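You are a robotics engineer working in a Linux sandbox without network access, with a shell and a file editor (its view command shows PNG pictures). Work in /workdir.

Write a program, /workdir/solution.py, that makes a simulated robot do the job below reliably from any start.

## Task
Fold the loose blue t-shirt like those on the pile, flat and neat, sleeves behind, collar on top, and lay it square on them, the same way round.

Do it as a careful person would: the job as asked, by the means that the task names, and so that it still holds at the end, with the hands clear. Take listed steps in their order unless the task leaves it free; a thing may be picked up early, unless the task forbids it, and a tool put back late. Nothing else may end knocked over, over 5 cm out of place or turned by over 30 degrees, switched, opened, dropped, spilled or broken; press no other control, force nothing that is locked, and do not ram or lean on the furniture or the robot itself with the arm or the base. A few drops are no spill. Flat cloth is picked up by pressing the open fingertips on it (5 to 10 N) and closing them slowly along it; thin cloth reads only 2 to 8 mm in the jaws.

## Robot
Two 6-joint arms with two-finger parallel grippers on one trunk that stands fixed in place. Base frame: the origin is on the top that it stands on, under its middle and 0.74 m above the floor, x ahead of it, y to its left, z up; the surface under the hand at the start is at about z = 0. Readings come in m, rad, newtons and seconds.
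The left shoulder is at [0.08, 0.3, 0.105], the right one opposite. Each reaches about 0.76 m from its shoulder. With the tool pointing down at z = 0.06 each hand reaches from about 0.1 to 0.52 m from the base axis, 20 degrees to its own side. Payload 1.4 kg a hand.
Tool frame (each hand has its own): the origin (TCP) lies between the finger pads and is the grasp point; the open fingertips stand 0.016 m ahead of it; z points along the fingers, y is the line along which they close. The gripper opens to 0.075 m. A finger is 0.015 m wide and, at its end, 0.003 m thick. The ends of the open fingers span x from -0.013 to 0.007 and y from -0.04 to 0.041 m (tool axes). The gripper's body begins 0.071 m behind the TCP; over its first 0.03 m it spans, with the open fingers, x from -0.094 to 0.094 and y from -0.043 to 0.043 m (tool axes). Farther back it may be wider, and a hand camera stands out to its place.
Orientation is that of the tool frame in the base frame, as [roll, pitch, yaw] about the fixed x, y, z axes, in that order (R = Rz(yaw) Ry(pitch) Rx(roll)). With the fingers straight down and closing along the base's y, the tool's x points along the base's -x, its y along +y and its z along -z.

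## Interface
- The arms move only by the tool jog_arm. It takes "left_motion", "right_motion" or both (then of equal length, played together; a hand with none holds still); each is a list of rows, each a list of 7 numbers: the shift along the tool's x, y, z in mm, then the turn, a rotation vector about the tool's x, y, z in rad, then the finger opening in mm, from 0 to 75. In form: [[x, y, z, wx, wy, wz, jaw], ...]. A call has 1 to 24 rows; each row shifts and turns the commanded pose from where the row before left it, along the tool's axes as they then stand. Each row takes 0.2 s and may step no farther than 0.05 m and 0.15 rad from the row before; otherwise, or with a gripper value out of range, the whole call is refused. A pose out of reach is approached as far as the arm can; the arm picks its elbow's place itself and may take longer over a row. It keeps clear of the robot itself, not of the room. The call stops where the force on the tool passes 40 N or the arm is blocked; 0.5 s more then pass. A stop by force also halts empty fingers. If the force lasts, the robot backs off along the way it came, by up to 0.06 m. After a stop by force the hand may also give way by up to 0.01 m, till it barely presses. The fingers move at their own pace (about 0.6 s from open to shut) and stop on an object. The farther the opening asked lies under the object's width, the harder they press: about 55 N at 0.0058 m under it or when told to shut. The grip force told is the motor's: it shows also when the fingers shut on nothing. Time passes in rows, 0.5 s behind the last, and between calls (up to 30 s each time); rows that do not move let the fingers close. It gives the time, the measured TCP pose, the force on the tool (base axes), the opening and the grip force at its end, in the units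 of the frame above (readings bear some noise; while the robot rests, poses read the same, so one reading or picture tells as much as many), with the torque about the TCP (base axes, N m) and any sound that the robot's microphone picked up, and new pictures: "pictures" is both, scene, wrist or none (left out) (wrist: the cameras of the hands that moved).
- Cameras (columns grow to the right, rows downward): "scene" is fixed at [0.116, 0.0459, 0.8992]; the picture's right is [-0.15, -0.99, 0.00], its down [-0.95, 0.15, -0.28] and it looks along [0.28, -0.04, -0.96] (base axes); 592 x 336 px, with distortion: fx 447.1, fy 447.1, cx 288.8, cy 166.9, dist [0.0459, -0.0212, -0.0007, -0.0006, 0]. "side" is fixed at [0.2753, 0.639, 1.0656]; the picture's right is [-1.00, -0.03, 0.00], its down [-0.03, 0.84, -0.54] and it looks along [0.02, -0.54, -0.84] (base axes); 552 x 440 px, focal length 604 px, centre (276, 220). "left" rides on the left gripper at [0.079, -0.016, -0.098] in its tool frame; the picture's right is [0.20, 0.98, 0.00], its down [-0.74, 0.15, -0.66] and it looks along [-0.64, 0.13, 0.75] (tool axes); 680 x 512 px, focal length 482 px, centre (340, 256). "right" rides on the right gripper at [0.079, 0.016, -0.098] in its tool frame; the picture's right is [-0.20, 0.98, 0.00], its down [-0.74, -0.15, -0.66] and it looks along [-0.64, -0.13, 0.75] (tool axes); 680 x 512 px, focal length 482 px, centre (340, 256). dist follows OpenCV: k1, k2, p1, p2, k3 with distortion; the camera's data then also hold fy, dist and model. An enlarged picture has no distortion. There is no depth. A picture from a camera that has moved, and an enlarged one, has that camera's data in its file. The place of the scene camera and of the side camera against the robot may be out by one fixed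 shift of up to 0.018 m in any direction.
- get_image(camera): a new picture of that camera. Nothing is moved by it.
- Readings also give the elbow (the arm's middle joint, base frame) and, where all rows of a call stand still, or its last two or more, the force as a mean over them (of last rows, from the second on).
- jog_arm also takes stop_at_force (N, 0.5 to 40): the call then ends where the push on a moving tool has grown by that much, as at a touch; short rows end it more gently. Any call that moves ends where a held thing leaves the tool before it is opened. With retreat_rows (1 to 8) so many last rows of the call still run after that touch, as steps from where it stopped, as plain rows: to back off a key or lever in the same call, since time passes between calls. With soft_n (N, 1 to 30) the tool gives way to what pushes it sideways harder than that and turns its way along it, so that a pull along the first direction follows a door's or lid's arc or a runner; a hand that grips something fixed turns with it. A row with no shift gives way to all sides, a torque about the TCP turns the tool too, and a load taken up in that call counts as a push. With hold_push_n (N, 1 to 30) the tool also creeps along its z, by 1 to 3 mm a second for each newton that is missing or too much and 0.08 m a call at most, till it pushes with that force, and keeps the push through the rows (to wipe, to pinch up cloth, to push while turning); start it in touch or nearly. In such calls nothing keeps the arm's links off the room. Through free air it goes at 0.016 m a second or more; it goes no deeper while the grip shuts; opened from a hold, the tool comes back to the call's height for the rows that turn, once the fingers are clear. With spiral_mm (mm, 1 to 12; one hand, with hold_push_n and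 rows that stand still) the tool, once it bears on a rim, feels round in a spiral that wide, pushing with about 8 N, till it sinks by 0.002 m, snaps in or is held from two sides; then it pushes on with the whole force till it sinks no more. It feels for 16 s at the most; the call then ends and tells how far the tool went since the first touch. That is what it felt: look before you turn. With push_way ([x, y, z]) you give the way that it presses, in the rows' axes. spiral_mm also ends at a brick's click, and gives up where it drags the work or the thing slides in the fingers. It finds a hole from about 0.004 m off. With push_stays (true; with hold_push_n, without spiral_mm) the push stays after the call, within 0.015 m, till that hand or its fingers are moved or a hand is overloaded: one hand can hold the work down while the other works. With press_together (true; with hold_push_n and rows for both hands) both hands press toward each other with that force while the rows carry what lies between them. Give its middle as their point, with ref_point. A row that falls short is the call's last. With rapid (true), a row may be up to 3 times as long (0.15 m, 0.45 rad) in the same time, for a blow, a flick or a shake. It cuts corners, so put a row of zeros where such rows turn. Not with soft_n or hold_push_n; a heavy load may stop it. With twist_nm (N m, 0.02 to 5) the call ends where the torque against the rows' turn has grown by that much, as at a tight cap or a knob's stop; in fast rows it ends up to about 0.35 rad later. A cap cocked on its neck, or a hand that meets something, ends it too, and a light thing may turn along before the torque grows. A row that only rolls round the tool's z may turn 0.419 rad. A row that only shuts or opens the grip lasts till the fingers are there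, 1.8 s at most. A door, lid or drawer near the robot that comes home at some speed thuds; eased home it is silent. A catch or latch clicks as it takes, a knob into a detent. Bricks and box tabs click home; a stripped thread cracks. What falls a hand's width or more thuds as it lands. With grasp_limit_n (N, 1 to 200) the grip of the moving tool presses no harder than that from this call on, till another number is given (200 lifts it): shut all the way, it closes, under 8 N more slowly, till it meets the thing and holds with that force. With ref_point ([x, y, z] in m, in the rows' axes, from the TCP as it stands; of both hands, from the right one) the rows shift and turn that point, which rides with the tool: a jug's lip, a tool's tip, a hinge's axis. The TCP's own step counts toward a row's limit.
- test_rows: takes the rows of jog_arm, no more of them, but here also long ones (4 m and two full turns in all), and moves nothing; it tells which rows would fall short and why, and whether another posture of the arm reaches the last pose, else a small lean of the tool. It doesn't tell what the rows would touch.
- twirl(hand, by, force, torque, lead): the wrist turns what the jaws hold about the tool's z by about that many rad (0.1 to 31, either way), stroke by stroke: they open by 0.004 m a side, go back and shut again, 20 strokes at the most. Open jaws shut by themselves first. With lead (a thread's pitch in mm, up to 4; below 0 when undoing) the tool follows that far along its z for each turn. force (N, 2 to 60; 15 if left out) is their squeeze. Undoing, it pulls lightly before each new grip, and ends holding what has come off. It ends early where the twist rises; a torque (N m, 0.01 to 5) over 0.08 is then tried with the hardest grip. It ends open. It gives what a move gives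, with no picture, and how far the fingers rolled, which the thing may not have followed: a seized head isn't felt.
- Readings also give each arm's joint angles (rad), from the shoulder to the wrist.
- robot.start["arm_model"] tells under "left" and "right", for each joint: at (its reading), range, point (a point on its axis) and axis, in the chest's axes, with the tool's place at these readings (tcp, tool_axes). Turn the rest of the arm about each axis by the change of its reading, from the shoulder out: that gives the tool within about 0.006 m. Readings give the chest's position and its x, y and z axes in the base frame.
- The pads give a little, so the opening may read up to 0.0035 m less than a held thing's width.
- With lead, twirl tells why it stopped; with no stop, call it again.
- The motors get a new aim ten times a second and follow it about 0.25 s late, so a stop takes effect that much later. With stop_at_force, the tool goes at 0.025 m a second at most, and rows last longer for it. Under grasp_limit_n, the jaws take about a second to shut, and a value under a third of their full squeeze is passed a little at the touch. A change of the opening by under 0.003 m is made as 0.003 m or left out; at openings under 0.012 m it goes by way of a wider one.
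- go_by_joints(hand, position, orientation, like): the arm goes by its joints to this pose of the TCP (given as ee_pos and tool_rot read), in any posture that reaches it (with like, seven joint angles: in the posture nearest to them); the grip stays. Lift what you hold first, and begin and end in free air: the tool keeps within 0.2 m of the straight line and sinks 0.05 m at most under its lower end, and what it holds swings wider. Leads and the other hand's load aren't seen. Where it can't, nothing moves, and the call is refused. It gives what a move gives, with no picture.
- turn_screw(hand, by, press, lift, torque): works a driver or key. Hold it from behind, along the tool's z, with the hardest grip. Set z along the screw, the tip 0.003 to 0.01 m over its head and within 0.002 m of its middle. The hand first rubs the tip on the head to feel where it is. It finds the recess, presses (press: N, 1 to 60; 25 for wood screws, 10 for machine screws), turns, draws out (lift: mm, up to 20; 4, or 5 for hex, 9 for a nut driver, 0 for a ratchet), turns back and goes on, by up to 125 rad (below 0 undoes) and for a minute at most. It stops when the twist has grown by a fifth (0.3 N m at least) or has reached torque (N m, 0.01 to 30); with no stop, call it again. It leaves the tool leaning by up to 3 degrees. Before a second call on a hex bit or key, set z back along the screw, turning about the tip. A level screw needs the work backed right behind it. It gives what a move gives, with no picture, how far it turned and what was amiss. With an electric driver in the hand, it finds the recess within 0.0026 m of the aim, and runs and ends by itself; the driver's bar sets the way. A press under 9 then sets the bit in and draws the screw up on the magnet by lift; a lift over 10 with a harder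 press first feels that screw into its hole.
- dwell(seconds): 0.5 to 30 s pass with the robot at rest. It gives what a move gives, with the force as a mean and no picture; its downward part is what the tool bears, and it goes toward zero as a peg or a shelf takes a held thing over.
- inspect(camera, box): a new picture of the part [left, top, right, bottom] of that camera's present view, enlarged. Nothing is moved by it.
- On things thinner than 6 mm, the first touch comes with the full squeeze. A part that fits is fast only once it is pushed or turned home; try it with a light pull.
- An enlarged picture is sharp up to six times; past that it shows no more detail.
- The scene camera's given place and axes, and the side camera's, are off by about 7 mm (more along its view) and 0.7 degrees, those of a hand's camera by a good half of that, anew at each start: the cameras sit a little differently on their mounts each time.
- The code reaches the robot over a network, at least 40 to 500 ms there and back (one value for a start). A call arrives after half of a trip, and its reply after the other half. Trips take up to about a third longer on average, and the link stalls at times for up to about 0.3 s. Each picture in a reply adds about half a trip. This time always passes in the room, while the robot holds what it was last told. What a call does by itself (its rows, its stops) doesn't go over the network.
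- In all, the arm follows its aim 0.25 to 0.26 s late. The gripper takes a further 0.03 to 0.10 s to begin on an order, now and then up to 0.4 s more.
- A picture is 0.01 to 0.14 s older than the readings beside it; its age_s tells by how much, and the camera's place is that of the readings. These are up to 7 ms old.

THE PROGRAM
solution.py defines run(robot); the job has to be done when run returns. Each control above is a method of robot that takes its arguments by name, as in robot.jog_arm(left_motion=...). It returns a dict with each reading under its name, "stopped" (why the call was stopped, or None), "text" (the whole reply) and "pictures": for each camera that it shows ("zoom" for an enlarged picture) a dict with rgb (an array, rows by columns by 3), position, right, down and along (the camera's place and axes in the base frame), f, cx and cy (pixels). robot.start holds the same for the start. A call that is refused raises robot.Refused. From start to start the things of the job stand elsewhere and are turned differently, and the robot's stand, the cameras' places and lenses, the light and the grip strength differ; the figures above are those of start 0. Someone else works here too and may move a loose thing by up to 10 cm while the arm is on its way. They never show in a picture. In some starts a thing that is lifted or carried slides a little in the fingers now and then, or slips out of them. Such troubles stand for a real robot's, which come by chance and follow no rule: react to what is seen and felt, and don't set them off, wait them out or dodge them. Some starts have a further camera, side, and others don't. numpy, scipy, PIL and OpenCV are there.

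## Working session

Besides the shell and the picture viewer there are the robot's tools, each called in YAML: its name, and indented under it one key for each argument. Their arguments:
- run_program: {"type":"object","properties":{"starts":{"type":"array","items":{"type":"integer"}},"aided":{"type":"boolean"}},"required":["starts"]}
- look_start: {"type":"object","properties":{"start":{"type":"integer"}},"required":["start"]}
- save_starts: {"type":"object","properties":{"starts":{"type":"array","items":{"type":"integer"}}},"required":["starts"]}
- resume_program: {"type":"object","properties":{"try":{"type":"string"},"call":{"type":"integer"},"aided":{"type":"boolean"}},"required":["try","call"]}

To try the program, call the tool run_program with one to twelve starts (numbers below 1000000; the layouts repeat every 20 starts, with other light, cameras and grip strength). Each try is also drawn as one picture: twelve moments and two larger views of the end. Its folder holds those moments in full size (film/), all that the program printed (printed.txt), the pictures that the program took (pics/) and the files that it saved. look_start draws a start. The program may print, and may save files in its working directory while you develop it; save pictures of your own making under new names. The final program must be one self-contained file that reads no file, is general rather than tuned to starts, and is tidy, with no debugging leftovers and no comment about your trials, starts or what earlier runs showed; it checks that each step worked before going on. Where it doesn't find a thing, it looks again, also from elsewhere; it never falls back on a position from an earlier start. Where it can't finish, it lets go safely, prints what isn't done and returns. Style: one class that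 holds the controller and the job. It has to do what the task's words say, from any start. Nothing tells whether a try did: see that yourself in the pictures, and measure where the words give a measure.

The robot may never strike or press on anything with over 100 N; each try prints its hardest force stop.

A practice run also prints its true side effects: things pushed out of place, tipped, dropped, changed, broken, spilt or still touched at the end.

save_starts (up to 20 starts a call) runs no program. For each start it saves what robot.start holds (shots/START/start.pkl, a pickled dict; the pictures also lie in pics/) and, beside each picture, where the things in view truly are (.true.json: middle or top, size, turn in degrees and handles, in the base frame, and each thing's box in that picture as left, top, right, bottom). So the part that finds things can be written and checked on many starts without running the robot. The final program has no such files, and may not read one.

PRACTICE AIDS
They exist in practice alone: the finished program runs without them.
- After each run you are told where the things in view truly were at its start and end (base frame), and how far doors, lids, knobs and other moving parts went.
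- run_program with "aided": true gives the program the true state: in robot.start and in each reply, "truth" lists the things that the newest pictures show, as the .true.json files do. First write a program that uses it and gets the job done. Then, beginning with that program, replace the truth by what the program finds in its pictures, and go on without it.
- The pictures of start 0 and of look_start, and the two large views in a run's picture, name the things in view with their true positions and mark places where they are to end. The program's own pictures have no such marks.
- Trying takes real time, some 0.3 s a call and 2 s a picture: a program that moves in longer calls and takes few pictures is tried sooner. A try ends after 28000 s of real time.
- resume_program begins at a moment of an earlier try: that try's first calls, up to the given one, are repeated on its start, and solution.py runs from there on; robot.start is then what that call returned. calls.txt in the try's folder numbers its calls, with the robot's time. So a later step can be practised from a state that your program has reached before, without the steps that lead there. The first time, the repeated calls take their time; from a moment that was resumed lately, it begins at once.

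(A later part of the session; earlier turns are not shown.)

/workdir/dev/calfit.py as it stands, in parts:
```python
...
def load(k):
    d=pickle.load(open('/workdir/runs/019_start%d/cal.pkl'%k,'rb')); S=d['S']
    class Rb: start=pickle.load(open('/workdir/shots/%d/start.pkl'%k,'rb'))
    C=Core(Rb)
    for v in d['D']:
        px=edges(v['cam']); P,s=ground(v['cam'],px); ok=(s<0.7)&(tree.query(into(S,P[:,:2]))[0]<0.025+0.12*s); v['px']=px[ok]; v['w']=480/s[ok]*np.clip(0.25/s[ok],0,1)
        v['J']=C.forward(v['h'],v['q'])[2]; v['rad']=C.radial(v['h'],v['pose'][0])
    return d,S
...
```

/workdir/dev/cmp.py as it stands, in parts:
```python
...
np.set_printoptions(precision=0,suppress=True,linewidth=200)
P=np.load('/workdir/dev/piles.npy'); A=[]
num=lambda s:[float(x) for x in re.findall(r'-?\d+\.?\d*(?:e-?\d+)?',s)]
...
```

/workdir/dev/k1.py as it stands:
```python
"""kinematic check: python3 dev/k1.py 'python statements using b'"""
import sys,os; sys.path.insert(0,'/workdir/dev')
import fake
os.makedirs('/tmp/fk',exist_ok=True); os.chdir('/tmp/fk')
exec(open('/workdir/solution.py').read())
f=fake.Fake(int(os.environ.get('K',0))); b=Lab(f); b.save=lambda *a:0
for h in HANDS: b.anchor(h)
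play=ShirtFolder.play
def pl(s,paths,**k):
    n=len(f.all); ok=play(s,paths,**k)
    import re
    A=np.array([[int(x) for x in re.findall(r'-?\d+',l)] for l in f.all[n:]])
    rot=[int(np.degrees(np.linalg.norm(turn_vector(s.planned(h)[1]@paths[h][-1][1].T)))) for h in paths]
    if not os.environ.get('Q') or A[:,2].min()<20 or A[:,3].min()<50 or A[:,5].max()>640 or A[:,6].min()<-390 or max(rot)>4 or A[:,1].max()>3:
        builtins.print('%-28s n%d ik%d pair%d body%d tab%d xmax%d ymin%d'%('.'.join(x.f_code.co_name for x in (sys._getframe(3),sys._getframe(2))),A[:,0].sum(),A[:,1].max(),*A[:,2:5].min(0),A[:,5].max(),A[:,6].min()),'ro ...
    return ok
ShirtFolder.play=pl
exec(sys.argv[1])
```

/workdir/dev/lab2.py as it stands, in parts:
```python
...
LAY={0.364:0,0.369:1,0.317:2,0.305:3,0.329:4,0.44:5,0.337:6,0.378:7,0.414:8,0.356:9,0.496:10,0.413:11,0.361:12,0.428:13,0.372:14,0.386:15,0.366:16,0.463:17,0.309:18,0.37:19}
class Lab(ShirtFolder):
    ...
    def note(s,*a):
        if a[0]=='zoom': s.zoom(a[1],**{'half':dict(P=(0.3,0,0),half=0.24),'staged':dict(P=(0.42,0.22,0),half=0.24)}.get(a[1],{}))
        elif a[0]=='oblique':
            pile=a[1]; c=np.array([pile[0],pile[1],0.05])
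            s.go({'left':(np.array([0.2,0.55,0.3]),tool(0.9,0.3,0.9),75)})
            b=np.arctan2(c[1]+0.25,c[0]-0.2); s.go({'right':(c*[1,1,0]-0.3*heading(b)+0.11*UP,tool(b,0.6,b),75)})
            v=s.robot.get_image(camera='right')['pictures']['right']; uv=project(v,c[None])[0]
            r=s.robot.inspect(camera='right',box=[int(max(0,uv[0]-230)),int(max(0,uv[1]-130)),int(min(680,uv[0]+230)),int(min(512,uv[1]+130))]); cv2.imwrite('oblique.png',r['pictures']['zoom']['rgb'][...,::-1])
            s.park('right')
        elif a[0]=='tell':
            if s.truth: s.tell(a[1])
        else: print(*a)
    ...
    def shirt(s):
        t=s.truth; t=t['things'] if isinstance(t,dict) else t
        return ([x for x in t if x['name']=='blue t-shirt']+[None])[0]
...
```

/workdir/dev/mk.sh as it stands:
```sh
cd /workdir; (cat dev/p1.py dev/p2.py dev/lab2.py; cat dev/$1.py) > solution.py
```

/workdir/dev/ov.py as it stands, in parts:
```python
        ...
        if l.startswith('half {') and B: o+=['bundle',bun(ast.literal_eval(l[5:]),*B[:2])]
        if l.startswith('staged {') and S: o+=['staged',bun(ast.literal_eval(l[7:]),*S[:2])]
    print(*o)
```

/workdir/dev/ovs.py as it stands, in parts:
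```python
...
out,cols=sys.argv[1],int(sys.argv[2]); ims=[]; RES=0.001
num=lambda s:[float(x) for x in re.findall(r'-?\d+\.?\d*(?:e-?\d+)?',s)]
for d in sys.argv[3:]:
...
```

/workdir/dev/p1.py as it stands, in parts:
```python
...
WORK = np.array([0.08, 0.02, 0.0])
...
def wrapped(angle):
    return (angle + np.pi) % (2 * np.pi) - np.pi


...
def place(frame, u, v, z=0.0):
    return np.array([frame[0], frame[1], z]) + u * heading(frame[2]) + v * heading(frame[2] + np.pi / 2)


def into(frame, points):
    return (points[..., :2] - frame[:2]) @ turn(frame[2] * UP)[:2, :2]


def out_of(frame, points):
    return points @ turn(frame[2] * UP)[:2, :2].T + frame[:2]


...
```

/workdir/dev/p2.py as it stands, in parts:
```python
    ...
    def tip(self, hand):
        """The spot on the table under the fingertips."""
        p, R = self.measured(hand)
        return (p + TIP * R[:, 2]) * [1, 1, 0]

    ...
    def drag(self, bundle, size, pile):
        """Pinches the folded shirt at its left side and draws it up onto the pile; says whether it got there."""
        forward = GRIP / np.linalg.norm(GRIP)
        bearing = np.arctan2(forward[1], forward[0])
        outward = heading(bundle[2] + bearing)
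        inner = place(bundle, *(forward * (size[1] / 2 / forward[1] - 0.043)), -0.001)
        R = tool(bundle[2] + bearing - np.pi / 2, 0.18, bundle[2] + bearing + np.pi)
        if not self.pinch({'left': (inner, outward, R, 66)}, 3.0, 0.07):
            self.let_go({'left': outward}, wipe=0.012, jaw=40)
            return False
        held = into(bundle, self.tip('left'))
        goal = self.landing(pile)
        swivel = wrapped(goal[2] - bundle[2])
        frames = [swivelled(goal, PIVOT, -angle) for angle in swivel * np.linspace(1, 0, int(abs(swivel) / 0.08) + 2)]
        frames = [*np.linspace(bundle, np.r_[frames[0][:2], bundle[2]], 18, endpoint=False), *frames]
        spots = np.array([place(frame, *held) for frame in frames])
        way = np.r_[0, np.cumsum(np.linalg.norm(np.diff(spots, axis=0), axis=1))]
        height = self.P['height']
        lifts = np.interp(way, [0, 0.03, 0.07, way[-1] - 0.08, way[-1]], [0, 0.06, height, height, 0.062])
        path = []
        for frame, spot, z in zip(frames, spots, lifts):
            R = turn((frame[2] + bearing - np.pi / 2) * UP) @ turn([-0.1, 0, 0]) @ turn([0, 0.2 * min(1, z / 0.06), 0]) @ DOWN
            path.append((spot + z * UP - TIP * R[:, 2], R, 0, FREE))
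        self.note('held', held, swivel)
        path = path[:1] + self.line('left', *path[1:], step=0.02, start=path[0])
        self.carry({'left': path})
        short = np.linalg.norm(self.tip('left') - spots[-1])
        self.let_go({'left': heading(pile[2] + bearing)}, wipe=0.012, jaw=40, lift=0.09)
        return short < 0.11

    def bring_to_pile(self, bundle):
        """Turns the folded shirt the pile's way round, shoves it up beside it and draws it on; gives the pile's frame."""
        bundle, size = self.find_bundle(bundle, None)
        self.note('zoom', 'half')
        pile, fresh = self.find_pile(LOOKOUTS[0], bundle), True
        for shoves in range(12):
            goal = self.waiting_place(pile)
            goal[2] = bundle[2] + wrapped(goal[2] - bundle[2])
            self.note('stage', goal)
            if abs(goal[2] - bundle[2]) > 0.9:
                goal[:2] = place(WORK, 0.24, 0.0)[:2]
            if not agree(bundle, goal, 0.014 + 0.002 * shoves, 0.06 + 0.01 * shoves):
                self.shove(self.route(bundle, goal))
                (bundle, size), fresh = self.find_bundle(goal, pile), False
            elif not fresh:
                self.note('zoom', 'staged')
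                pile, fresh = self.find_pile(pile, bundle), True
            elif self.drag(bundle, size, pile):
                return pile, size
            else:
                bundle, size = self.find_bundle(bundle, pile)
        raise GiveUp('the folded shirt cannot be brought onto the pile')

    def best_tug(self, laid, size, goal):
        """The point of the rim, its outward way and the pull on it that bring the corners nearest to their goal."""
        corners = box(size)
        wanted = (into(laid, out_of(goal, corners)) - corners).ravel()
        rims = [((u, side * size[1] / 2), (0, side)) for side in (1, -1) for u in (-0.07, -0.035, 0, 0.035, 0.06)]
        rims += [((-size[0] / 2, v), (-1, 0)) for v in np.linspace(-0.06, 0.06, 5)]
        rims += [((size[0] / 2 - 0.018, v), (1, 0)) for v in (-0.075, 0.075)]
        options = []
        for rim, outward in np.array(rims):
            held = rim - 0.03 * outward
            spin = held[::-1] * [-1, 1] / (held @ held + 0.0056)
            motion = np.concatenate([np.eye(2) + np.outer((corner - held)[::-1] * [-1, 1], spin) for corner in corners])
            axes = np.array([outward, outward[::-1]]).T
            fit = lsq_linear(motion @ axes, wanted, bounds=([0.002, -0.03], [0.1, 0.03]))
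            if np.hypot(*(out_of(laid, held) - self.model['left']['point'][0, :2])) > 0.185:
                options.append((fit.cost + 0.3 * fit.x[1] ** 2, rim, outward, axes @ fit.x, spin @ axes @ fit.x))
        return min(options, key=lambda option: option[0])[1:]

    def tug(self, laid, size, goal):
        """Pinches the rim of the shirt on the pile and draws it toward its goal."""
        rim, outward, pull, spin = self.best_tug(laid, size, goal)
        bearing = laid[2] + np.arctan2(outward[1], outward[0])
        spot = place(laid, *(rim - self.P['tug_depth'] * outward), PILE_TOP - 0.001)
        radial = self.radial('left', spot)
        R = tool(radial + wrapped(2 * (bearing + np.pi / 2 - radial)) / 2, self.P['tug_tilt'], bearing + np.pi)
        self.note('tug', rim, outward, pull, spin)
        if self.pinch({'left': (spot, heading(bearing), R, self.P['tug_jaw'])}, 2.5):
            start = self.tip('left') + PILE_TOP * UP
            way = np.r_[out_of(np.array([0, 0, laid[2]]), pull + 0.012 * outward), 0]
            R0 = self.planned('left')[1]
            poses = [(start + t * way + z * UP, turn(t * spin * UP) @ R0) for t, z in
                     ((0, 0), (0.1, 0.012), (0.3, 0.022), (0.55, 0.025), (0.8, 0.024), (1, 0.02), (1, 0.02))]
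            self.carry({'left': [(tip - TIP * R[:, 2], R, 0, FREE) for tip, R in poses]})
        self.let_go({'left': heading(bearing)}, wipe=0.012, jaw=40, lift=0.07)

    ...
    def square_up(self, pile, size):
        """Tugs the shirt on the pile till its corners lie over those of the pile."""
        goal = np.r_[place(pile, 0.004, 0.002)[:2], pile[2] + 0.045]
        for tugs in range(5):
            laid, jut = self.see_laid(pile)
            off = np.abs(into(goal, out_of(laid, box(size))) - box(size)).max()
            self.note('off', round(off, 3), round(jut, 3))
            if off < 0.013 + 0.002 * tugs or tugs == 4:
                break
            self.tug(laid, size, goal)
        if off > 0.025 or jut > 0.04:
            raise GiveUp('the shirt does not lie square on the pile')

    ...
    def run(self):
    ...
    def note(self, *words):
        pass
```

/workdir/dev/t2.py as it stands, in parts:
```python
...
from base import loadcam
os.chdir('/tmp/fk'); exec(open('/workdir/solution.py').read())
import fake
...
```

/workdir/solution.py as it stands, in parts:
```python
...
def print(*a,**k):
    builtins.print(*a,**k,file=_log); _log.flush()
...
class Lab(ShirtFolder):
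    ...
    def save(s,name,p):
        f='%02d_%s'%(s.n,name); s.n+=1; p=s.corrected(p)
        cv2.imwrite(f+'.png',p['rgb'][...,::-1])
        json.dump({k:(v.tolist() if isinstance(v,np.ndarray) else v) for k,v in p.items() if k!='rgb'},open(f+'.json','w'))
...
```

```bash
cd /workdir && python3 dev/ovs.py dev/o.png 8 runs/028_*; for d in runs/028_*; do echo ${d: -3} $(sed -n '/^half/,/^held/p' $d/log.txt | grep "^stage \|shove rt" | sed 's/bring_to_pile.shove rt.*/SH/;s/stage//' | tr '\n' ' '); done; sed -n '/^half/,/^held/p' runs/028_start196/log.txt | grep -A1 "^folded\|shove" | grep -v "^--\|look_down\|rise\|hover" | cut -c1-100
```

```text
182 [0.467 0.373 0.547] SH [0.467 0.373 0.547] SH [0.467 0.373 0.547] [0.469 0.373 0.545]
184 [0.321 0.114 5.882] SH [ 0.321 0.114 -0.401] SH [ 0.321 0.114 -0.401] [ 0.323 0.116 -0.397]
185 [0.404 0.281 0.341] SH [0.404 0.281 0.341] SH [0.404 0.281 0.341] [0.404 0.282 0.34 ]
186 [0.354 0.158 6.096] SH [ 0.354 0.158 -0.187] SH [ 0.354 0.158 -0.187] [ 0.355 0.16 -0.177]
188 [ 0.334 0.231 -0.032] SH [ 0.334 0.231 -0.032] SH [ 0.334 0.231 -0.032] [ 0.331 0.23 -0.044]
189 [0.437 0.225 0.112] SH [0.437 0.225 0.112] SH [0.437 0.225 0.112] [0.436 0.226 0.11 ]
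190 [0.266 0.204 5.924] SH [ 0.266 0.204 -0.359] SH [ 0.266 0.204 -0.359] SH [ 0.266 0.204 -0.359] [ 0.268 0.205 -0.352]
193 [0.346 0.266 0.071] SH [0.346 0.266 0.071] SH [0.346 0.266 0.071] [0.347 0.266 0.071]
195 [0.425 0.296 0.38 ] SH [0.425 0.296 0.38 ] SH [0.425 0.296 0.38 ] SH [0.425 0.296 0.38 ] [0.423 0.296 0.378]
196 [0.263 0.181 5.83 ] SH [ 0.263 0.181 -0.453] SH [ 0.263 0.181 -0.453] [ 0.263 0.181 -0.453]
197 [0.382 0.24 0.023] SH [0.382 0.24 0.023] SH [0.382 0.24 0.023] [0.383 0.24 0.026]
199 [0.368 0.204 0.051] SH [0.368 0.204 0.051] SH [0.368 0.204 0.051] [0.364 0.202 0.04 ]
folded [ 0.276  0.441 -0.513] [0.227 0.191] 0.78 0.7
stage [0.263 0.181 5.83 ]
    l p[271 -33  76] err[-1 -3  4] rot[-1 -1  0] F[-4  7 -2] w75.0
bring_to_pile.shove.press rt600 t183.2 
    l p[272 -33  25] err[ 0 -2  3] rot[ 0 -1 -1] F[ 1 -1  8] w75.0
bring_to_pile.shove rt710 t191.1 
    l p[325  23  23] err[5 3 1] rot[ 1 -1  0] F[ 3 -2  7] w75.0
    l p[328  21  88] err[ 8  1 -4] rot[ 0 -2  1] F[ 0  0 -2] w75.0
folded [ 0.323  0.018 -0.551] [0.224 0.19 ] 0.68 0.85
stage [ 0.263  0.181 -0.453]
    l p[324  16  75] err[ 1 -2  3] rot[0 0 1] F[-6  6 -3] w74.5
bring_to_pile.shove.press rt758 t205.9 
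    l p[325  18  24] err[2 0 2] rot[ 0 -1 -1] F[-1  2  6] w74.5
bring_to_pile.shove rt794 t209.4 
    l p[271 176  27] err[ 7 -5  5] rot[-1 -2  0] F[ 3 -5 11] w74.5
    l p[270 179  92] err[ 7 -2  0] rot[-1 -2  0] F[-1 -2 -1] w74.5
folded [ 0.264  0.172 -0.39 ] [0.225 0.193] 0.89 0.84
stage [ 0.263  0.181 -0.453]
folded [ 0.275  0.441 -0.513] [0.226 0.193] 0.76 0.7
stage [ 0.263  0.181 -0.453]
```

View /workdir/dev/o.png

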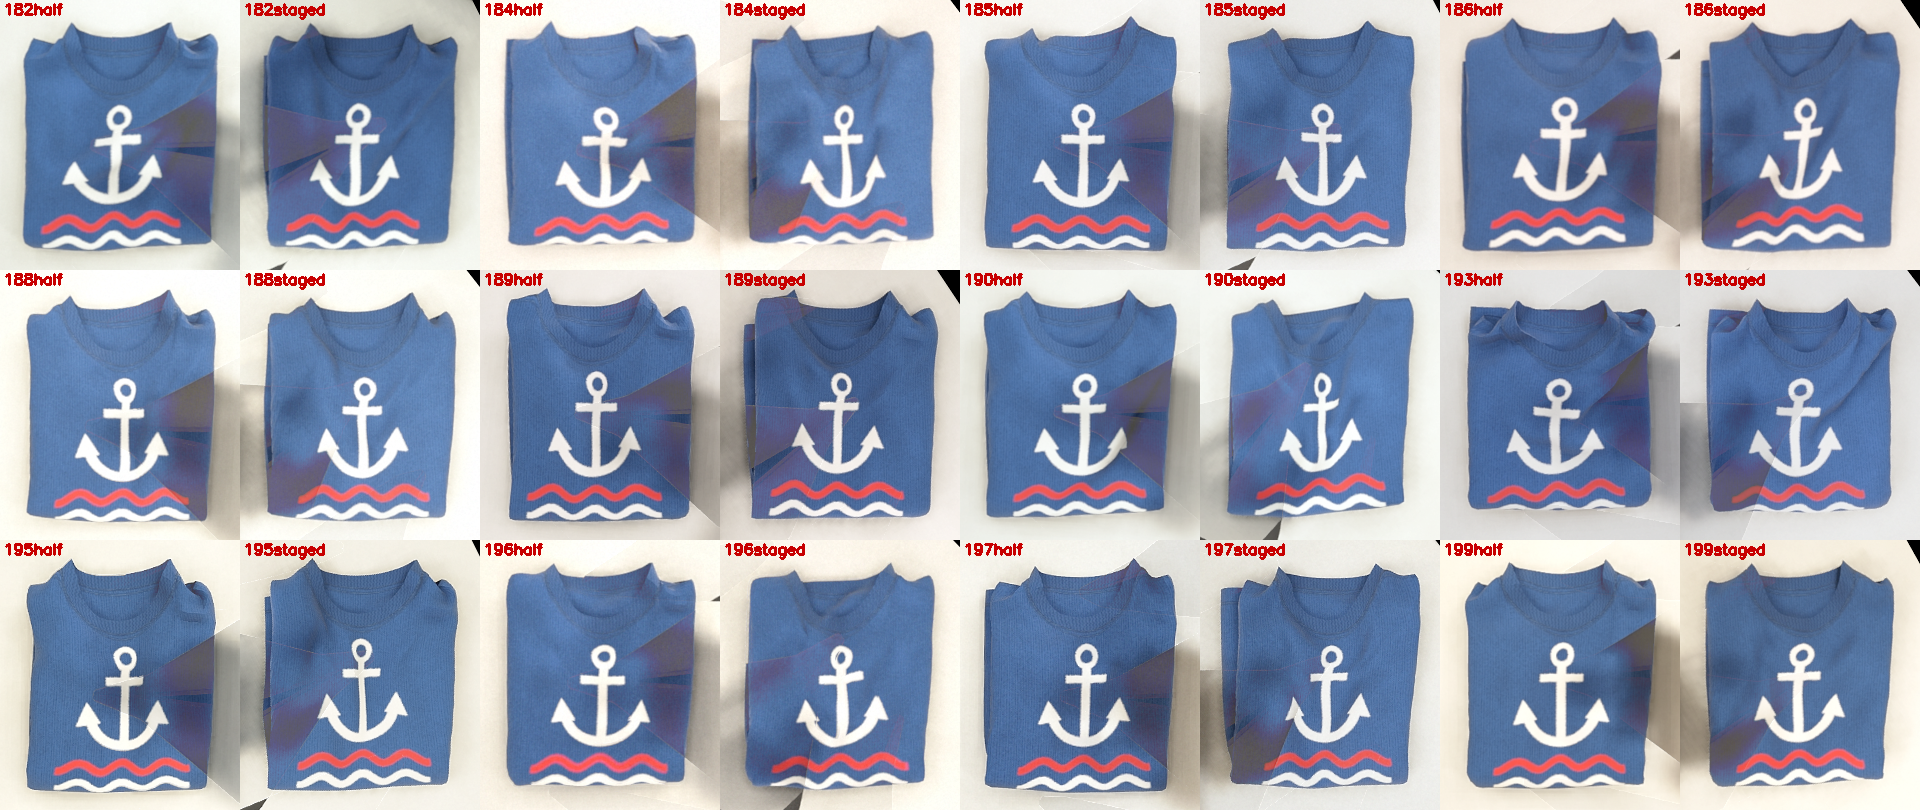

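```bash
cd /workdir && cat > dev/reg.py <<'E'
import sys,re,ast,numpy as np
np.set_printoptions(precision=2,suppress=True,linewidth=200)
P=np.load('/workdir/dev/piles.npy'); A=[]
num=lambda s:[float(x) for x in re.findall(r'-?\d+\.?\d*(?:e-?\d+)?',s)]
for d in sys.argv[1:]:
    k=int(re.sub('.*start','',d))%20; L=open(d+'/log.txt').read().split('\n'); x,y,a=P[k]
    I=[i for i,l in enumerate(L) if l.startswith('laid {')]
    if not I: continue
    src=open(d+'/solution.py').read(); off=num(re.search(r'offset=\((.*?)\)',src)[1]); i=I[0]
    R=np.array([[np.cos(a),-np.sin(a)],[np.sin(a),np.cos(a)]]); f=lambda p:(np.array(p)[...,:2]-[x,y])@R*1000
    h=[j for j,l in enumerate(L[:i]) if l.startswith('held')][-1]; held=num(L[h]); bite=float(L[h-1].split(' w')[-1])
    F=[num(l) for l in L[:h] if l.startswith('folded ')]; pe=F[-1]; be=[q for q in F if np.hypot(q[0]-x,q[1]-y)>0.1][-1]
    s=ast.literal_eval([l for l in L[:h] if l.startswith('staged {')][-1][7:]); t=ast.literal_eval(L[i][5:])
    def pose(t,f):
        c=f(t['corners']); n=f(t['neck']); top=c[c[:,0]>0].mean(0); low=c[c[:,0]<0].mean(0)
        return (low[0]-8+n[0]+12)/2,(c[:,1].min()+c[:,1].max())/2,1000*(top[1]-low[1])/(top[0]-low[0])
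    tu,tv,rot=pose(t,f); Rb=np.array([[np.cos(be[2]),-np.sin(be[2])],[np.sin(be[2]),np.cos(be[2])]]); bu,bv,br=pose(s,lambda p:(np.array(p)[...,:2]-be[:2])@Rb*1000)
    p=ast.literal_eval(L[i+1][6:]); p=max(p,key=lambda x:x[0][2]); mv=f(p[0])
    row=[tu-1000*off[0],tv-1000*off[1],rot,1000*held[0],1000*held[1],held[2],bite,1000*be[4],1000*be[3],a,*f(pe[:2]),bu,bv,br,mv[1]]; A.append(row)
A=np.array(A); names='u v rot heldu heldv swivel bite width length psi peu pev bu bv brot moved'.split()
print(len(A),dict(zip(names,zip(A.mean(0).round(1),A.std(0).round(1)))).__repr__().replace('np.float64',''))
C=np.corrcoef(A.T)
for j in (0,1,2,15): print(names[j],' '.join('%s %.2f(%.1f)'%(n,C[j,i],C[j,i]*A[:,j].std()/A[:,i].std()) for i,n in enumerate(names) if i!=j and abs(C[j,i])>0.3))
np.save('/workdir/dev/reg.npy',A)
import itertools
for j in range(3):
    best=[]
    for n in (1,2,3):
        r=[]
        for c in itertools.combinations(range(3,10),n):
            X=np.c_[np.ones(len(A)),A[:,c]-A[:,c].mean(0)]; H=X@np.linalg.pinv(X); e=(A[:,j]-H@A[:,j])/(1-np.diag(H)); r.append((e.std().round(1),[names[i] for i in c],(np.linalg.pinv(X)@A[:,j]).round(2)))
        print(names[j],min(r,key=lambda x:x[0]))
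E
python3 dev/reg.py runs/026_* runs/027_* runs/028_*
```

```text
35 {'u': ((6.8), (6.3)), 'v': ((-14.1), (9.1)), 'rot': ((6.0), (51.4)), 'heldu': ((-17.9), (3.1)), 'heldv': ((58.3), (4.9)), 'swivel': ((-0.0), (0.1)), 'bite': ((7.4), (1.1)), 'width': ((195.8), (5.6)), 'length': ((221.7), (5.2)), 'psi': ((0.1), (0.3)), 'peu': ((-0.5), (18.6)), 'pev': ((-2.1), (40.4)), 'bu': ((-0.6), (3.7)), 'bv': ((-1.1), (4.1)), 'brot': ((-7.6), (24.4)), 'moved': ((2.8), (3.0))}
u heldu 0.54(1.1) swivel 0.65(55.5) psi 0.54(10.2) moved 0.33(0.7)
v rot 0.65(0.1) heldv 0.33(0.6) bv -0.41(-0.9)
rot v 0.65(3.7) bv -0.39(-4.9)
moved u 0.33(0.2) heldv 0.30(0.2) width 0.34(0.2)
u (np.float64(5.2), ['swivel'], array([ 6.8 , 55.51]))
u (np.float64(4.6), ['heldu', 'swivel'], array([ 6.8 ,  0.85, 47.74]))
u (np.float64(4.3), ['heldu', 'heldv', 'swivel'], array([ 6.8 ,  1.13,  0.3 , 41.84]))
v (np.float64(9.0), ['heldv'], array([-14.14,   0.61]))
v (np.float64(8.9), ['heldv', 'width'], array([-14.14,   1.23,  -0.69]))
v (np.float64(8.6), ['heldv', 'width', 'psi'], array([-14.14,   1.32,  -1.02,   9.89]))
rot (np.float64(53.3), ['swivel'], array([ 5.96, 90.21]))
rot (np.float64(52.1), ['heldv', 'width'], array([ 5.96,  6.16, -4.67]))
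rot (np.float64(52.6), ['heldv', 'width', 'length'], array([ 5.96,  5.82, -4.1 ,  1.74]))
```

```bash
cd /workdir && python3 - <<'E'
p=open('dev/p2.py').read()
def rep(a,b,n=1):
    global p
    assert p.count(a)==n,(a,p.count(a)); p=p.replace(a,b)
rep("""        held = into(bundle, self.tip('left'))
""","""        held = into(bundle, inner)
""")
rep("self.note('held', held, swivel)","self.note('held', into(bundle, self.tip('left')), swivel)")
rep("""            goal[2] = bundle[2] + wrapped(goal[2] - bundle[2])
            self.note('stage', goal)
            if abs(goal[2] - bundle[2]) > 0.9:
                goal[:2] = place(WORK, 0.24, 0.0)[:2]
""","""            # Clockwise, the fingertip next to the collar draws the cloth away from it and leaves it smooth.
            angle = wrapped(goal[2] - bundle[2] + 1) - 1
            goal[2] = bundle[2] + max(angle, -3.2)
            if abs(angle) > 0.9:
                goal[:2] = place(WORK, 0.24, 0.0)[:2]
            self.note('stage', goal)
""")
rep('''        """The point of the rim, its outward way and the pull on it that bring the corners nearest to their goal."""''',
'''        """The point of the rim, its outward way, the pull on it and the turn that best bring the corners to their goal.

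        Cloth only follows a pull that leads outward. Gives None if no pull within reach would help.
        """''')
rep("""            axes = np.array([outward, outward[::-1]]).T
            fit = lsq_linear(motion @ axes, wanted, bounds=([0.002, -0.03], [0.1, 0.03]))
            if np.hypot(*(out_of(laid, held) - self.model['left']['point'][0, :2])) > 0.185:
                options.append((fit.cost + 0.3 * fit.x[1] ** 2, rim, outward, axes @ fit.x, spin @ axes @ fit.x))
        return min(options, key=lambda option: option[0])[1:]
""","""            ways = np.array([outward + 0.8 * outward[::-1], outward - 0.8 * outward[::-1]]).T
            fit = lsq_linear(motion @ ways, wanted, bounds=(0, 0.05))
            pull = ways @ fit.x
            reach = np.hypot(*(out_of(laid, held) - self.model['left']['point'][0, :2]))
            if reach > 0.185 and fit.cost < 0.3 * wanted @ wanted:
                options.append((fit.cost + 0.3 * (pull @ outward[::-1]) ** 2, (rim, outward, pull, spin @ pull)))
        return min(options, key=lambda option: option[0])[1] if options else None
""")
rep("""    def tug(self, laid, size, goal):
""","""    def tug(self, laid, rim, outward, pull, spin):
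""")
rep("""        rim, outward, pull, spin = self.best_tug(laid, size, goal)
""","")
rep("""            if off < 0.013 + 0.002 * tugs or tugs == 4:
                break
            self.tug(laid, size, goal)
""","""            tug = self.best_tug(laid, size, goal)
            if off < 0.013 + 0.002 * tugs or tugs == 4 or tug is None:
                break
            self.tug(laid, *tug)
""")
open('dev/p2.py','w').write(p)
l=open('dev/lab2.py').read()
import re
l=re.sub(r"P=dict\(mirror.*\n","P=dict(mirror=0.21,depth=0.044,jaw=64,tilt=0.05,push=3.0,lean=0.48,inset=0.006,splay=0.45,lay=0.421,wipe=0.015,offset=(-0.001,0.017),bias=0.06,height=0.12,tug_depth=0.034,tug_jaw=48,tug_tilt=0.14,shear=0.002,shove=3.5)\n",l)
l=l.replace("elif a[0]=='oblique':","elif a[0]=='oblique':\n            if not s.P.get('oblique'): return")
open('dev/lab2.py','w').write(l)
E
cat > dev/e24.py <<'E'
VS=[dict(),dict(height=0.14)]
def trial(robot):
    b=Lab(robot); k=LAY[b.shirt()['centre'][0]]
    V=VS[[4,5,6,9,16,10,0,19,2,13,14,15].index(k)%2]
    b.P=dict(b.P,**V); print('variant',V)
    b.run()
E
sh dev/mk.sh e24; Q=1 python3 dev/k1.py "
P=np.load('/workdir/dev/piles.npy'); b.holds=lambda h,least=0:least<0.01
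for y0 in (2.9,3.05,3.2):
    s=np.array([0.28,-0.02,y0]); b.park('left'); b.shove(b.route(s,np.r_[place(WORK,0.24,0)[:2],y0-3.2]))
for k in (4,10,16,6):
    g=b.waiting_place(P[k]); builtins.print(k,g); b.park('left'); b.shove(b.route(np.r_[place(WORK,0.24,0)[:2],0.0],g))
b.P=dict(b.P,height=0.14)
for k in range(20):
    b.park('left'); b.drag(b.waiting_place(P[k]),np.array([.22,.195]),P[k])
size=np.array([.222,.196])
for k in (5,19,10):
  for e in ([.014,0,.07],[.014,0,-.07],[0,.012,.08],[0,-.012,-.08],[-.015,0,0],[0,0,.12],[0,0,-.12],[0,-.08,-.1]):
    builtins.print(k,e,b.best_tug(np.r_[place(P[k],*e[:2])[:2],P[k][2]+e[2]],size,P[k]))
" 2>&1 | sed 's/array//g;s/np.float64//g' | cut -c1-130
```

```text
4 [ 0.324  0.113 -0.376]
10 [ 0.263  0.199 -0.409]
16 [ 0.265  0.178 -0.446]
6 [ 0.353  0.163 -0.184]
drag.let_go                  n9 ik0 pair510 body97 tab123 xmax280 ymin255 rot [18]
drag.let_go                  n9 ik0 pair510 body121 tab128 xmax333 ymin255 rot [18]
drag.let_go                  n9 ik0 pair510 body108 tab130 xmax295 ymin255 rot [17]
drag.carry                   n30 ik0 pair510 body98 tab84 xmax536 ymin255 rot [5]
drag.let_go                  n9 ik0 pair510 body130 tab136 xmax375 ymin255 rot [16]
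drag.let_go                  n9 ik0 pair510 body121 tab129 xmax505 ymin255 rot [17]
drag.let_go                  n9 ik0 pair510 body101 tab121 xmax319 ymin255 rot [18]
drag.let_go                  n9 ik0 pair510 body120 tab128 xmax458 ymin255 rot [18]
drag.let_go                  n9 ik0 pair510 body109 tab130 xmax275 ymin255 rot [17]
drag.let_go                  n9 ik0 pair510 body128 tab127 xmax373 ymin255 rot [18]
drag.let_go                  n9 ik0 pair510 body112 tab131 xmax430 ymin255 rot [17]
pinch.press                  n12 ik0 pair510 body43 tab73 xmax427 ymin255 rot [0]
drag.pinch                   n4 ik0 pair510 body41 tab72 xmax425 ymin251 rot [0]
drag.pinch                   n10 ik0 pair508 body42 tab72 xmax431 ymin239 rot [0]
drag.carry                   n30 ik0 pair485 body43 tab80 xmax463 ymin224 rot [2]
drag.let_go                  n9 ik0 pair510 body161 tab129 xmax462 ymin255 rot [16]
drag.let_go                  n9 ik0 pair510 body74 tab117 xmax375 ymin255 rot [18]
drag.carry                   n31 ik0 pair510 body109 tab83 xmax609 ymin255 rot [5]
drag.let_go                  n9 ik0 pair510 body109 tab122 xmax366 ymin255 rot [15]
drag.let_go                  n9 ik0 pair510 body124 tab126 xmax336 ymin255 rot [18]
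drag.let_go                  n9 ik0 pair504 body53 tab117 xmax358 ymin230 rot [19]
drag.let_go                  n9 ik0 pair510 body97 tab116 xmax312 ymin255 rot [18]
pinch.press                  n12 ik0 pair496 body48 tab73 xmax434 ymin237 rot [0]
drag.pinch                   n4 ik0 pair496 body48 tab71 xmax432 ymin227 rot [0]
drag.let_go                  n9 ik0 pair510 body146 tab128 xmax464 ymin255 rot [17]
drag.let_go                  n9 ik0 pair510 body124 tab131 xmax403 ymin255 rot [17]
drag.let_go                  n9 ik0 pair510 body123 tab131 xmax313 ymin255 rot [17]
drag.let_go                  n9 ik0 pair510 body109 tab123 xmax385 ymin255 rot [18]
5 [0.014, 0, 0.07] (([-0.111,  0.   ]), ([-1.,  0.]), ([-0.014,  0.009]), (-0.059959151295355104))
5 [0.014, 0, -0.07] (([-0.111,  0.03 ]), ([-1.,  0.]), ([-0.016, -0.006]), (0.07300527624608327))
5 [0, 0.012, 0.08] (([ 0.035, -0.098]), ([ 0., -1.]), ([-0.006, -0.015]), (-0.08118995622928597))
5 [0, -0.012, -0.08] (([0.035, 0.098]), ([0., 1.]), ([-0.006,  0.015]), (0.08118995622928585))
5 [-0.015, 0, 0] (([0.093, 0.075]), ([1., 0.]), ([0.009, 0.005]), (-0.026064459062146935))
5 [0, 0, 0.12] (([0.093, 0.075]), ([1., 0.]), ([ 0.013, -0.01 ]), (-0.10412345784819266))
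5 [0, 0, -0.12] (([ 0.093, -0.075]), ([1., 0.]), ([0.013, 0.01 ]), (0.10412345784819253))
5 [0, -0.08, -0.1] (([0.   , 0.098]), ([0., 1.]), ([-0.015,  0.08 ]), (0.0991595434159433))
19 [0.014, 0, 0.07] (([-0.111,  0.03 ]), ([-1.,  0.]), ([-0.012,  0.009]), (-0.031623623600343286))
19 [0.014, 0, -0.07] (([-0.111,  0.03 ]), ([-1.,  0.]), ([-0.016, -0.006]), (0.07300527624608341))
19 [0, 0.012, 0.08] (([ 0.035, -0.098]), ([ 0., -1.]), ([-0.006, -0.015]), (-0.08118995622928579))
19 [0, -0.012, -0.08] (([0.035, 0.098]), ([0., 1.]), ([-0.006,  0.015]), (0.08118995622928586))
19 [-0.015, 0, 0] (([ 0.093, -0.075]), ([1., 0.]), ([ 0.009, -0.005]), (0.026064459062146998))
19 [0, 0, 0.12] (([0.093, 0.075]), ([1., 0.]), ([ 0.013, -0.01 ]), (-0.10412345784819256))
19 [0, 0, -0.12] (([ 0.093, -0.075]), ([1., 0.]), ([0.013, 0.01 ]), (0.1041234578481926))
19 [0, -0.08, -0.1] (([0.   , 0.098]), ([0., 1.]), ([-0.015,  0.08 ]), (0.09915954341594323))
10 [0.014, 0, 0.07] (([-0.111, -0.03 ]), ([-1.,  0.]), ([-0.016,  0.006]), (-0.07300527624608333))
10 [0.014, 0, -0.07] (([-0.111,  0.03 ]), ([-1.,  0.]), ([-0.016, -0.006]), (0.07300527624608329))
10 [0, 0.012, 0.08] (([ 0.035, -0.098]), ([ 0., -1.]), ([-0.006, -0.015]), (-0.08118995622928575))
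10 [0, -0.012, -0.08] (([0.035, 0.098]), ([0., 1.]), ([-0.006,  0.015]), (0.08118995622928583))
10 [-0.015, 0, 0] (([ 0.093, -0.075]), ([1., 0.]), ([ 0.009, -0.005]), (0.026064459062146914))
10 [0, 0, 0.12] (([0.093, 0.075]), ([1., 0.]), ([ 0.013, -0.01 ]), (-0.1041234578481926))
10 [0, 0, -0.12] (([ 0.093, -0.075]), ([1., 0.]), ([0.013, 0.01 ]), (0.10412345784819255))
10 [0, -0.08, -0.1] (([0.   , 0.098]), ([0., 1.]), ([-0.015,  0.08 ]), (0.09915954341594314))
```

run_program:
  starts: [204,205,206,209,216,210,200,219,202,213,214,215]
  aided: true

```text
start 204: the program ran to its end; ended at 266 s after 126 calls; force stops 0; side effects: none; picture: runs/029_start204/film.png
truly, at the start (base frame, m): blue t-shirt middle [0.329, -0.058, 0.002], its own corners (two of the hem, then the upper outer ends) [[0.153, -0.283, 0.002], [0.06, 0.037, 0.002], [0.369, 0.216, 0.003], [0.509, -0.269, 0.003]], the middle of its top edge [0.524, -0.002, 0.002], 100% lying open; folded blue t-shirt middle [0.317, 0.372, 0.031], turned -115.0 degrees; folded blue t-shirt middle [0.31, 0.37, 0.01], turned -118.0 degrees
truly, at the end (base frame, m): blue t-shirt middle [0.324, 0.371, 0.057], its own corners (two of the hem, then the upper outer ends) [[0.427, 0.375, 0.048], [0.365, 0.273, 0.046], [0.383, 0.372, 0.06], [0.351, 0.425, 0.052]], the middle of its top edge [0.417, 0.335, 0.05], 25% lying open; folded blue t-shirt middle [0.317, 0.373, 0.031], turned -115.0 degrees; folded blue t-shirt middle [0.31, 0.37, 0.01], turned -118.0 degrees

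start 205: the program ran to its end; ended at 278 s after 130 calls; force stops 0; side effects: none; picture: runs/029_start205/film.png
truly, at the start (base frame, m): blue t-shirt middle [0.44, 0.081, 0.002], its own corners (two of the hem, then the upper outer ends) [[0.233, -0.115, 0.002], [0.188, 0.215, 0.002], [0.52, 0.346, 0.003], [0.588, -0.154, 0.003]], the middle of its top edge [0.641, 0.108, 0.002], 100% lying open; folded blue t-shirt middle [0.241, 0.469, 0.031], turned -74.0 degrees; folded blue t-shirt middle [0.243, 0.466, 0.01], turned -77.0 degrees
truly, at the end (base frame, m): blue t-shirt middle [0.234, 0.47, 0.056], its own corners (two of the hem, then the upper outer ends) [[0.32, 0.538, 0.052], [0.338, 0.418, 0.047], [0.256, 0.521, 0.06], [0.236, 0.518, 0.049]], the middle of its top edge [0.325, 0.498, 0.048], 26% lying open; folded blue t-shirt middle [0.24, 0.469, 0.031], turned -74.0 degrees; folded blue t-shirt middle [0.243, 0.466, 0.01], turned -77.0 degrees

start 206: the program ran to its end; ended at 340 s after 147 calls; force stops 0; side effects: none; picture: runs/029_start206/film.png
truly, at the start (base frame, m): blue t-shirt middle [0.337, -0.035, 0.002], its own corners (two of the hem, then the upper outer ends) [[0.08, -0.158, 0.002], [0.139, 0.17, 0.002], [0.495, 0.193, 0.003], [0.405, -0.304, 0.003]], the middle of its top edge [0.537, -0.071, 0.002], 100% lying open; folded blue t-shirt middle [0.297, 0.416, 0.031], turned -104.0 degrees; folded blue t-shirt middle [0.293, 0.407, 0.01], turned -107.0 degrees
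truly, at the end (base frame, m): blue t-shirt middle [0.294, 0.4, 0.054], its own corners (two of the hem, then the upper outer ends) [[0.387, 0.323, 0.046], [0.3, 0.278, 0.025], [0.351, 0.382, 0.056], [0.293, 0.512, 0.047]], the middle of its top edge [0.392, 0.407, 0.043], 29% lying open; folded blue t-shirt middle [0.297, 0.416, 0.031], turned -104.0 degrees; folded blue t-shirt middle [0.293, 0.407, 0.01], turned -107.0 degrees

start 209: the program ran to its end; ended at 353 s after 159 calls; force stops 0; side effects: none; picture: runs/029_start209/film.png
truly, at the start (base frame, m): blue t-shirt middle [0.356, -0.066, 0.002], its own corners (two of the hem, then the upper outer ends) [[0.113, -0.216, 0.002], [0.137, 0.116, 0.002], [0.488, 0.177, 0.003], [0.453, -0.326, 0.003]], the middle of its top edge [0.558, -0.081, 0.002], 100% lying open; folded blue t-shirt middle [0.313, 0.448, 0.031], turned -87.0 degrees; folded blue t-shirt middle [0.313, 0.441, 0.01], turned -90.0 degrees
truly, at the end (base frame, m): blue t-shirt middle [0.311, 0.447, 0.055], its own corners (two of the hem, then the upper outer ends) [[0.396, 0.52, 0.048], [0.401, 0.379, 0.047], [0.327, 0.435, 0.047], [0.35, 0.462, 0.047]], the middle of its top edge [0.407, 0.456, 0.056], 26% lying open; folded blue t-shirt middle [0.312, 0.448, 0.031], turned -87.0 degrees; folded blue t-shirt middle [0.313, 0.441, 0.01], turned -90.0 degrees

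start 216: the program ran to its end; ended at 358 s after 151 calls; force stops 1, the hardest at 40 N; side effects: none; picture: runs/029_start216/film.png
truly, at the start (base frame, m): blue t-shirt middle [0.366, -0.02, 0.002], its own corners (two of the hem, then the upper outer ends) [[0.094, -0.107, 0.002], [0.197, 0.21, 0.002], [0.553, 0.185, 0.003], [0.398, -0.295, 0.003]], the middle of its top edge [0.559, -0.082, 0.002], 100% lying open; folded blue t-shirt middle [0.276, 0.437, 0.031], turned -119.0 degrees; folded blue t-shirt middle [0.269, 0.435, 0.01], turned -122.0 degrees
truly, at the end (base frame, m): blue t-shirt middle [0.271, 0.445, 0.054], its own corners (two of the hem, then the upper outer ends) [[0.39, 0.441, 0.056], [0.289, 0.336, 0.047], [0.299, 0.436, 0.047], [0.278, 0.49, 0.046]], the middle of its top edge [0.366, 0.391, 0.044], 28% lying open; folded blue t-shirt middle [0.276, 0.437, 0.031], turned -119.0 degrees; folded blue t-shirt middle [0.269, 0.435, 0.01], turned -122.0 degrees

start 210: the program ran to its end; ended at 313 s after 133 calls; force stops 0; side effects: none; picture: runs/029_start210/film.png
truly, at the start (base frame, m): blue t-shirt middle [0.496, 0.056, 0.002], its own corners (two of the hem, then the upper outer ends) [[0.292, -0.144, 0.002], [0.242, 0.186, 0.002], [0.57, 0.321, 0.002], [0.648, -0.176, 0.003]], the middle of its top edge [0.697, 0.087, 0.002], 100% lying open; folded blue t-shirt middle [0.27, 0.468, 0.031], turned -122.0 degrees; folded blue t-shirt middle [0.263, 0.466, 0.01], turned -125.0 degrees
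truly, at the end (base frame, m): blue t-shirt middle [0.263, 0.476, 0.055], its own corners (two of the hem, then the upper outer ends) [[0.355, 0.47, 0.047], [0.302, 0.368, 0.047], [0.285, 0.468, 0.046], [0.28, 0.544, 0.05]], the middle of its top edge [0.358, 0.428, 0.045], 27% lying open; folded blue t-shirt middle [0.27, 0.468, 0.031], turned -122.0 degrees; folded blue t-shirt middle [0.263, 0.466, 0.01], turned -125.0 degrees

start 200: the program ran to its end; ended at 245 s after 129 calls; force stops 0; side effects: none; picture: runs/029_start200/film.png
truly, at the start (base frame, m): blue t-shirt middle [0.364, 0.051, 0.002], its own corners (two of the hem, then the upper outer ends) [[0.141, -0.126, 0.002], [0.125, 0.207, 0.002], [0.467, 0.309, 0.003], [0.491, -0.195, 0.003]], the middle of its top edge [0.567, 0.061, 0.002], 100% lying open; folded blue t-shirt middle [0.236, 0.496, 0.031], turned -62.0 degrees
truly, at the end (base frame, m): blue t-shirt middle [0.225, 0.493, 0.054], its own corners (two of the hem, then the upper outer ends) [[0.282, 0.581, 0.052], [0.339, 0.47, 0.047], [0.239, 0.536, 0.052], [0.211, 0.487, 0.046]], the middle of its top edge [0.311, 0.558, 0.047], 29% lying open; folded blue t-shirt middle [0.234, 0.497, 0.031], turned -62.0 degrees; folded blue t-shirt middle [0.238, 0.484, 0.01], turned -64.0 degrees

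start 219: the program ran to its end; ended at 297 s after 141 calls; force stops 0; side effects: none; picture: runs/029_start219/film.png
truly, at the start (base frame, m): blue t-shirt middle [0.37, -0.066, 0.002], its own corners (two of the hem, then the upper outer ends) [[0.187, -0.285, 0.002], [0.104, 0.037, 0.002], [0.418, 0.207, 0.003], [0.544, -0.282, 0.003]], the middle of its top edge [0.566, -0.016, 0.002], 100% lying open; folded blue t-shirt middle [0.256, 0.432, 0.031], turned -91.0 degrees; folded blue t-shirt middle [0.255, 0.422, 0.01], turned -93.0 degrees
truly, at the end (base frame, m): blue t-shirt middle [0.254, 0.428, 0.055], its own corners (two of the hem, then the upper outer ends) [[0.344, 0.474, 0.048], [0.341, 0.363, 0.047], [0.3, 0.437, 0.056], [0.263, 0.442, 0.046]], the middle of its top edge [0.357, 0.437, 0.047], 25% lying open; folded blue t-shirt middle [0.256, 0.432, 0.031], turned -91.0 degrees; folded blue t-shirt middle [0.255, 0.422, 0.01], turned -93.0 degrees

start 202: the program ran to its end; ended at 278 s after 122 calls; force stops 0; side effects: none; picture: runs/029_start202/film.png
truly, at the start (base frame, m): blue t-shirt middle [0.317, 0.018, 0.002], its own corners (two of the hem, then the upper outer ends) [[0.046, -0.072, 0.002], [0.145, 0.246, 0.002], [0.502, 0.225, 0.003], [0.351, -0.257, 0.003]], the middle of its top edge [0.51, -0.042, 0.002], 100% lying open; folded blue t-shirt middle [0.255, 0.529, 0.031], turned -62.0 degrees; folded blue t-shirt middle [0.257, 0.517, 0.01], turned -65.0 degrees
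truly, at the end (base frame, m): blue t-shirt middle [0.249, 0.528, 0.055], its own corners (two of the hem, then the upper outer ends) [[0.287, 0.612, 0.047], [0.364, 0.509, 0.047], [0.266, 0.581, 0.066], [0.299, 0.512, 0.047]], the middle of its top edge [0.34, 0.586, 0.047], 26% lying open; folded blue t-shirt middle [0.251, 0.531, 0.031], turned -62.0 degrees; folded blue t-shirt middle [0.257, 0.518, 0.01], turned -65.0 degrees

start 213: the program ran to its end; ended at 264 s after 136 calls; force stops 0; side effects: none; picture: runs/029_start213/film.png
truly, at the start (base frame, m): blue t-shirt middle [0.428, 0.038, 0.002], its own corners (two of the hem, then the upper outer ends) [[0.202, -0.136, 0.002], [0.191, 0.197, 0.002], [0.535, 0.294, 0.003], [0.551, -0.21, 0.003]], the middle of its top edge [0.631, 0.045, 0.002], 100% lying open; folded blue t-shirt middle [0.224, 0.483, 0.031], turned -89.0 degrees; folded blue t-shirt middle [0.223, 0.474, 0.01], turned -92.0 degrees
truly, at the end (base frame, m): blue t-shirt middle [0.218, 0.478, 0.055], its own corners (two of the hem, then the upper outer ends) [[0.29, 0.545, 0.048], [0.305, 0.41, 0.047], [0.251, 0.457, 0.047], [0.254, 0.503, 0.046]], the middle of its top edge [0.323, 0.49, 0.043], 26% lying open; folded blue t-shirt middle [0.224, 0.483, 0.031], turned -89.0 degrees; folded blue t-shirt middle [0.223, 0.474, 0.01], turned -92.0 degrees

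start 214: the program ran to its end; ended at 311 s after 132 calls; force stops 0; side effects: none; picture: runs/029_start214/film.png
truly, at the start (base frame, m): blue t-shirt middle [0.372, -0.079, 0.002], its own corners (two of the hem, then the upper outer ends) [[0.145, -0.252, 0.002], [0.136, 0.081, 0.002], [0.48, 0.177, 0.003], [0.494, -0.328, 0.003]], the middle of its top edge [0.575, -0.073, 0.002], 100% lying open; folded blue t-shirt middle [0.259, 0.358, 0.031], turned -76.0 degrees; folded blue t-shirt middle [0.261, 0.356, 0.01], turned -79.0 degrees
truly, at the end (base frame, m): blue t-shirt middle [0.247, 0.347, 0.056], its own corners (two of the hem, then the upper outer ends) [[0.317, 0.41, 0.047], [0.351, 0.283, 0.047], [0.262, 0.317, 0.047], [0.252, 0.368, 0.046]], the middle of its top edge [0.347, 0.373, 0.046], 27% lying open; folded blue t-shirt middle [0.259, 0.358, 0.031], turned -76.0 degrees; folded blue t-shirt middle [0.261, 0.356, 0.01], turned -79.0 degrees

start 215: the program ran to its end; ended at 276 s after 132 calls; force stops 0; side effects: none; picture: runs/029_start215/film.png
truly, at the start (base frame, m): blue t-shirt middle [0.386, 0.009, 0.002], its own corners (two of the hem, then the upper outer ends) [[0.126, -0.109, 0.002], [0.192, 0.217, 0.002], [0.548, 0.234, 0.003], [0.449, -0.261, 0.003]], the middle of its top edge [0.585, -0.031, 0.002], 100% lying open; folded blue t-shirt middle [0.243, 0.469, 0.031], turned -71.0 degrees; folded blue t-shirt middle [0.245, 0.464, 0.01], turned -74.0 degrees
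truly, at the end (base frame, m): blue t-shirt middle [0.229, 0.472, 0.055], its own corners (two of the hem, then the upper outer ends) [[0.292, 0.562, 0.048], [0.331, 0.428, 0.047], [0.267, 0.518, 0.047], [0.19, 0.458, 0.046]], the middle of its top edge [0.328, 0.51, 0.049], 27% lying open; folded blue t-shirt middle [0.242, 0.47, 0.031], turned -71.0 degrees; folded blue t-shirt middle [0.245, 0.464, 0.01], turned -74.0 degrees
```

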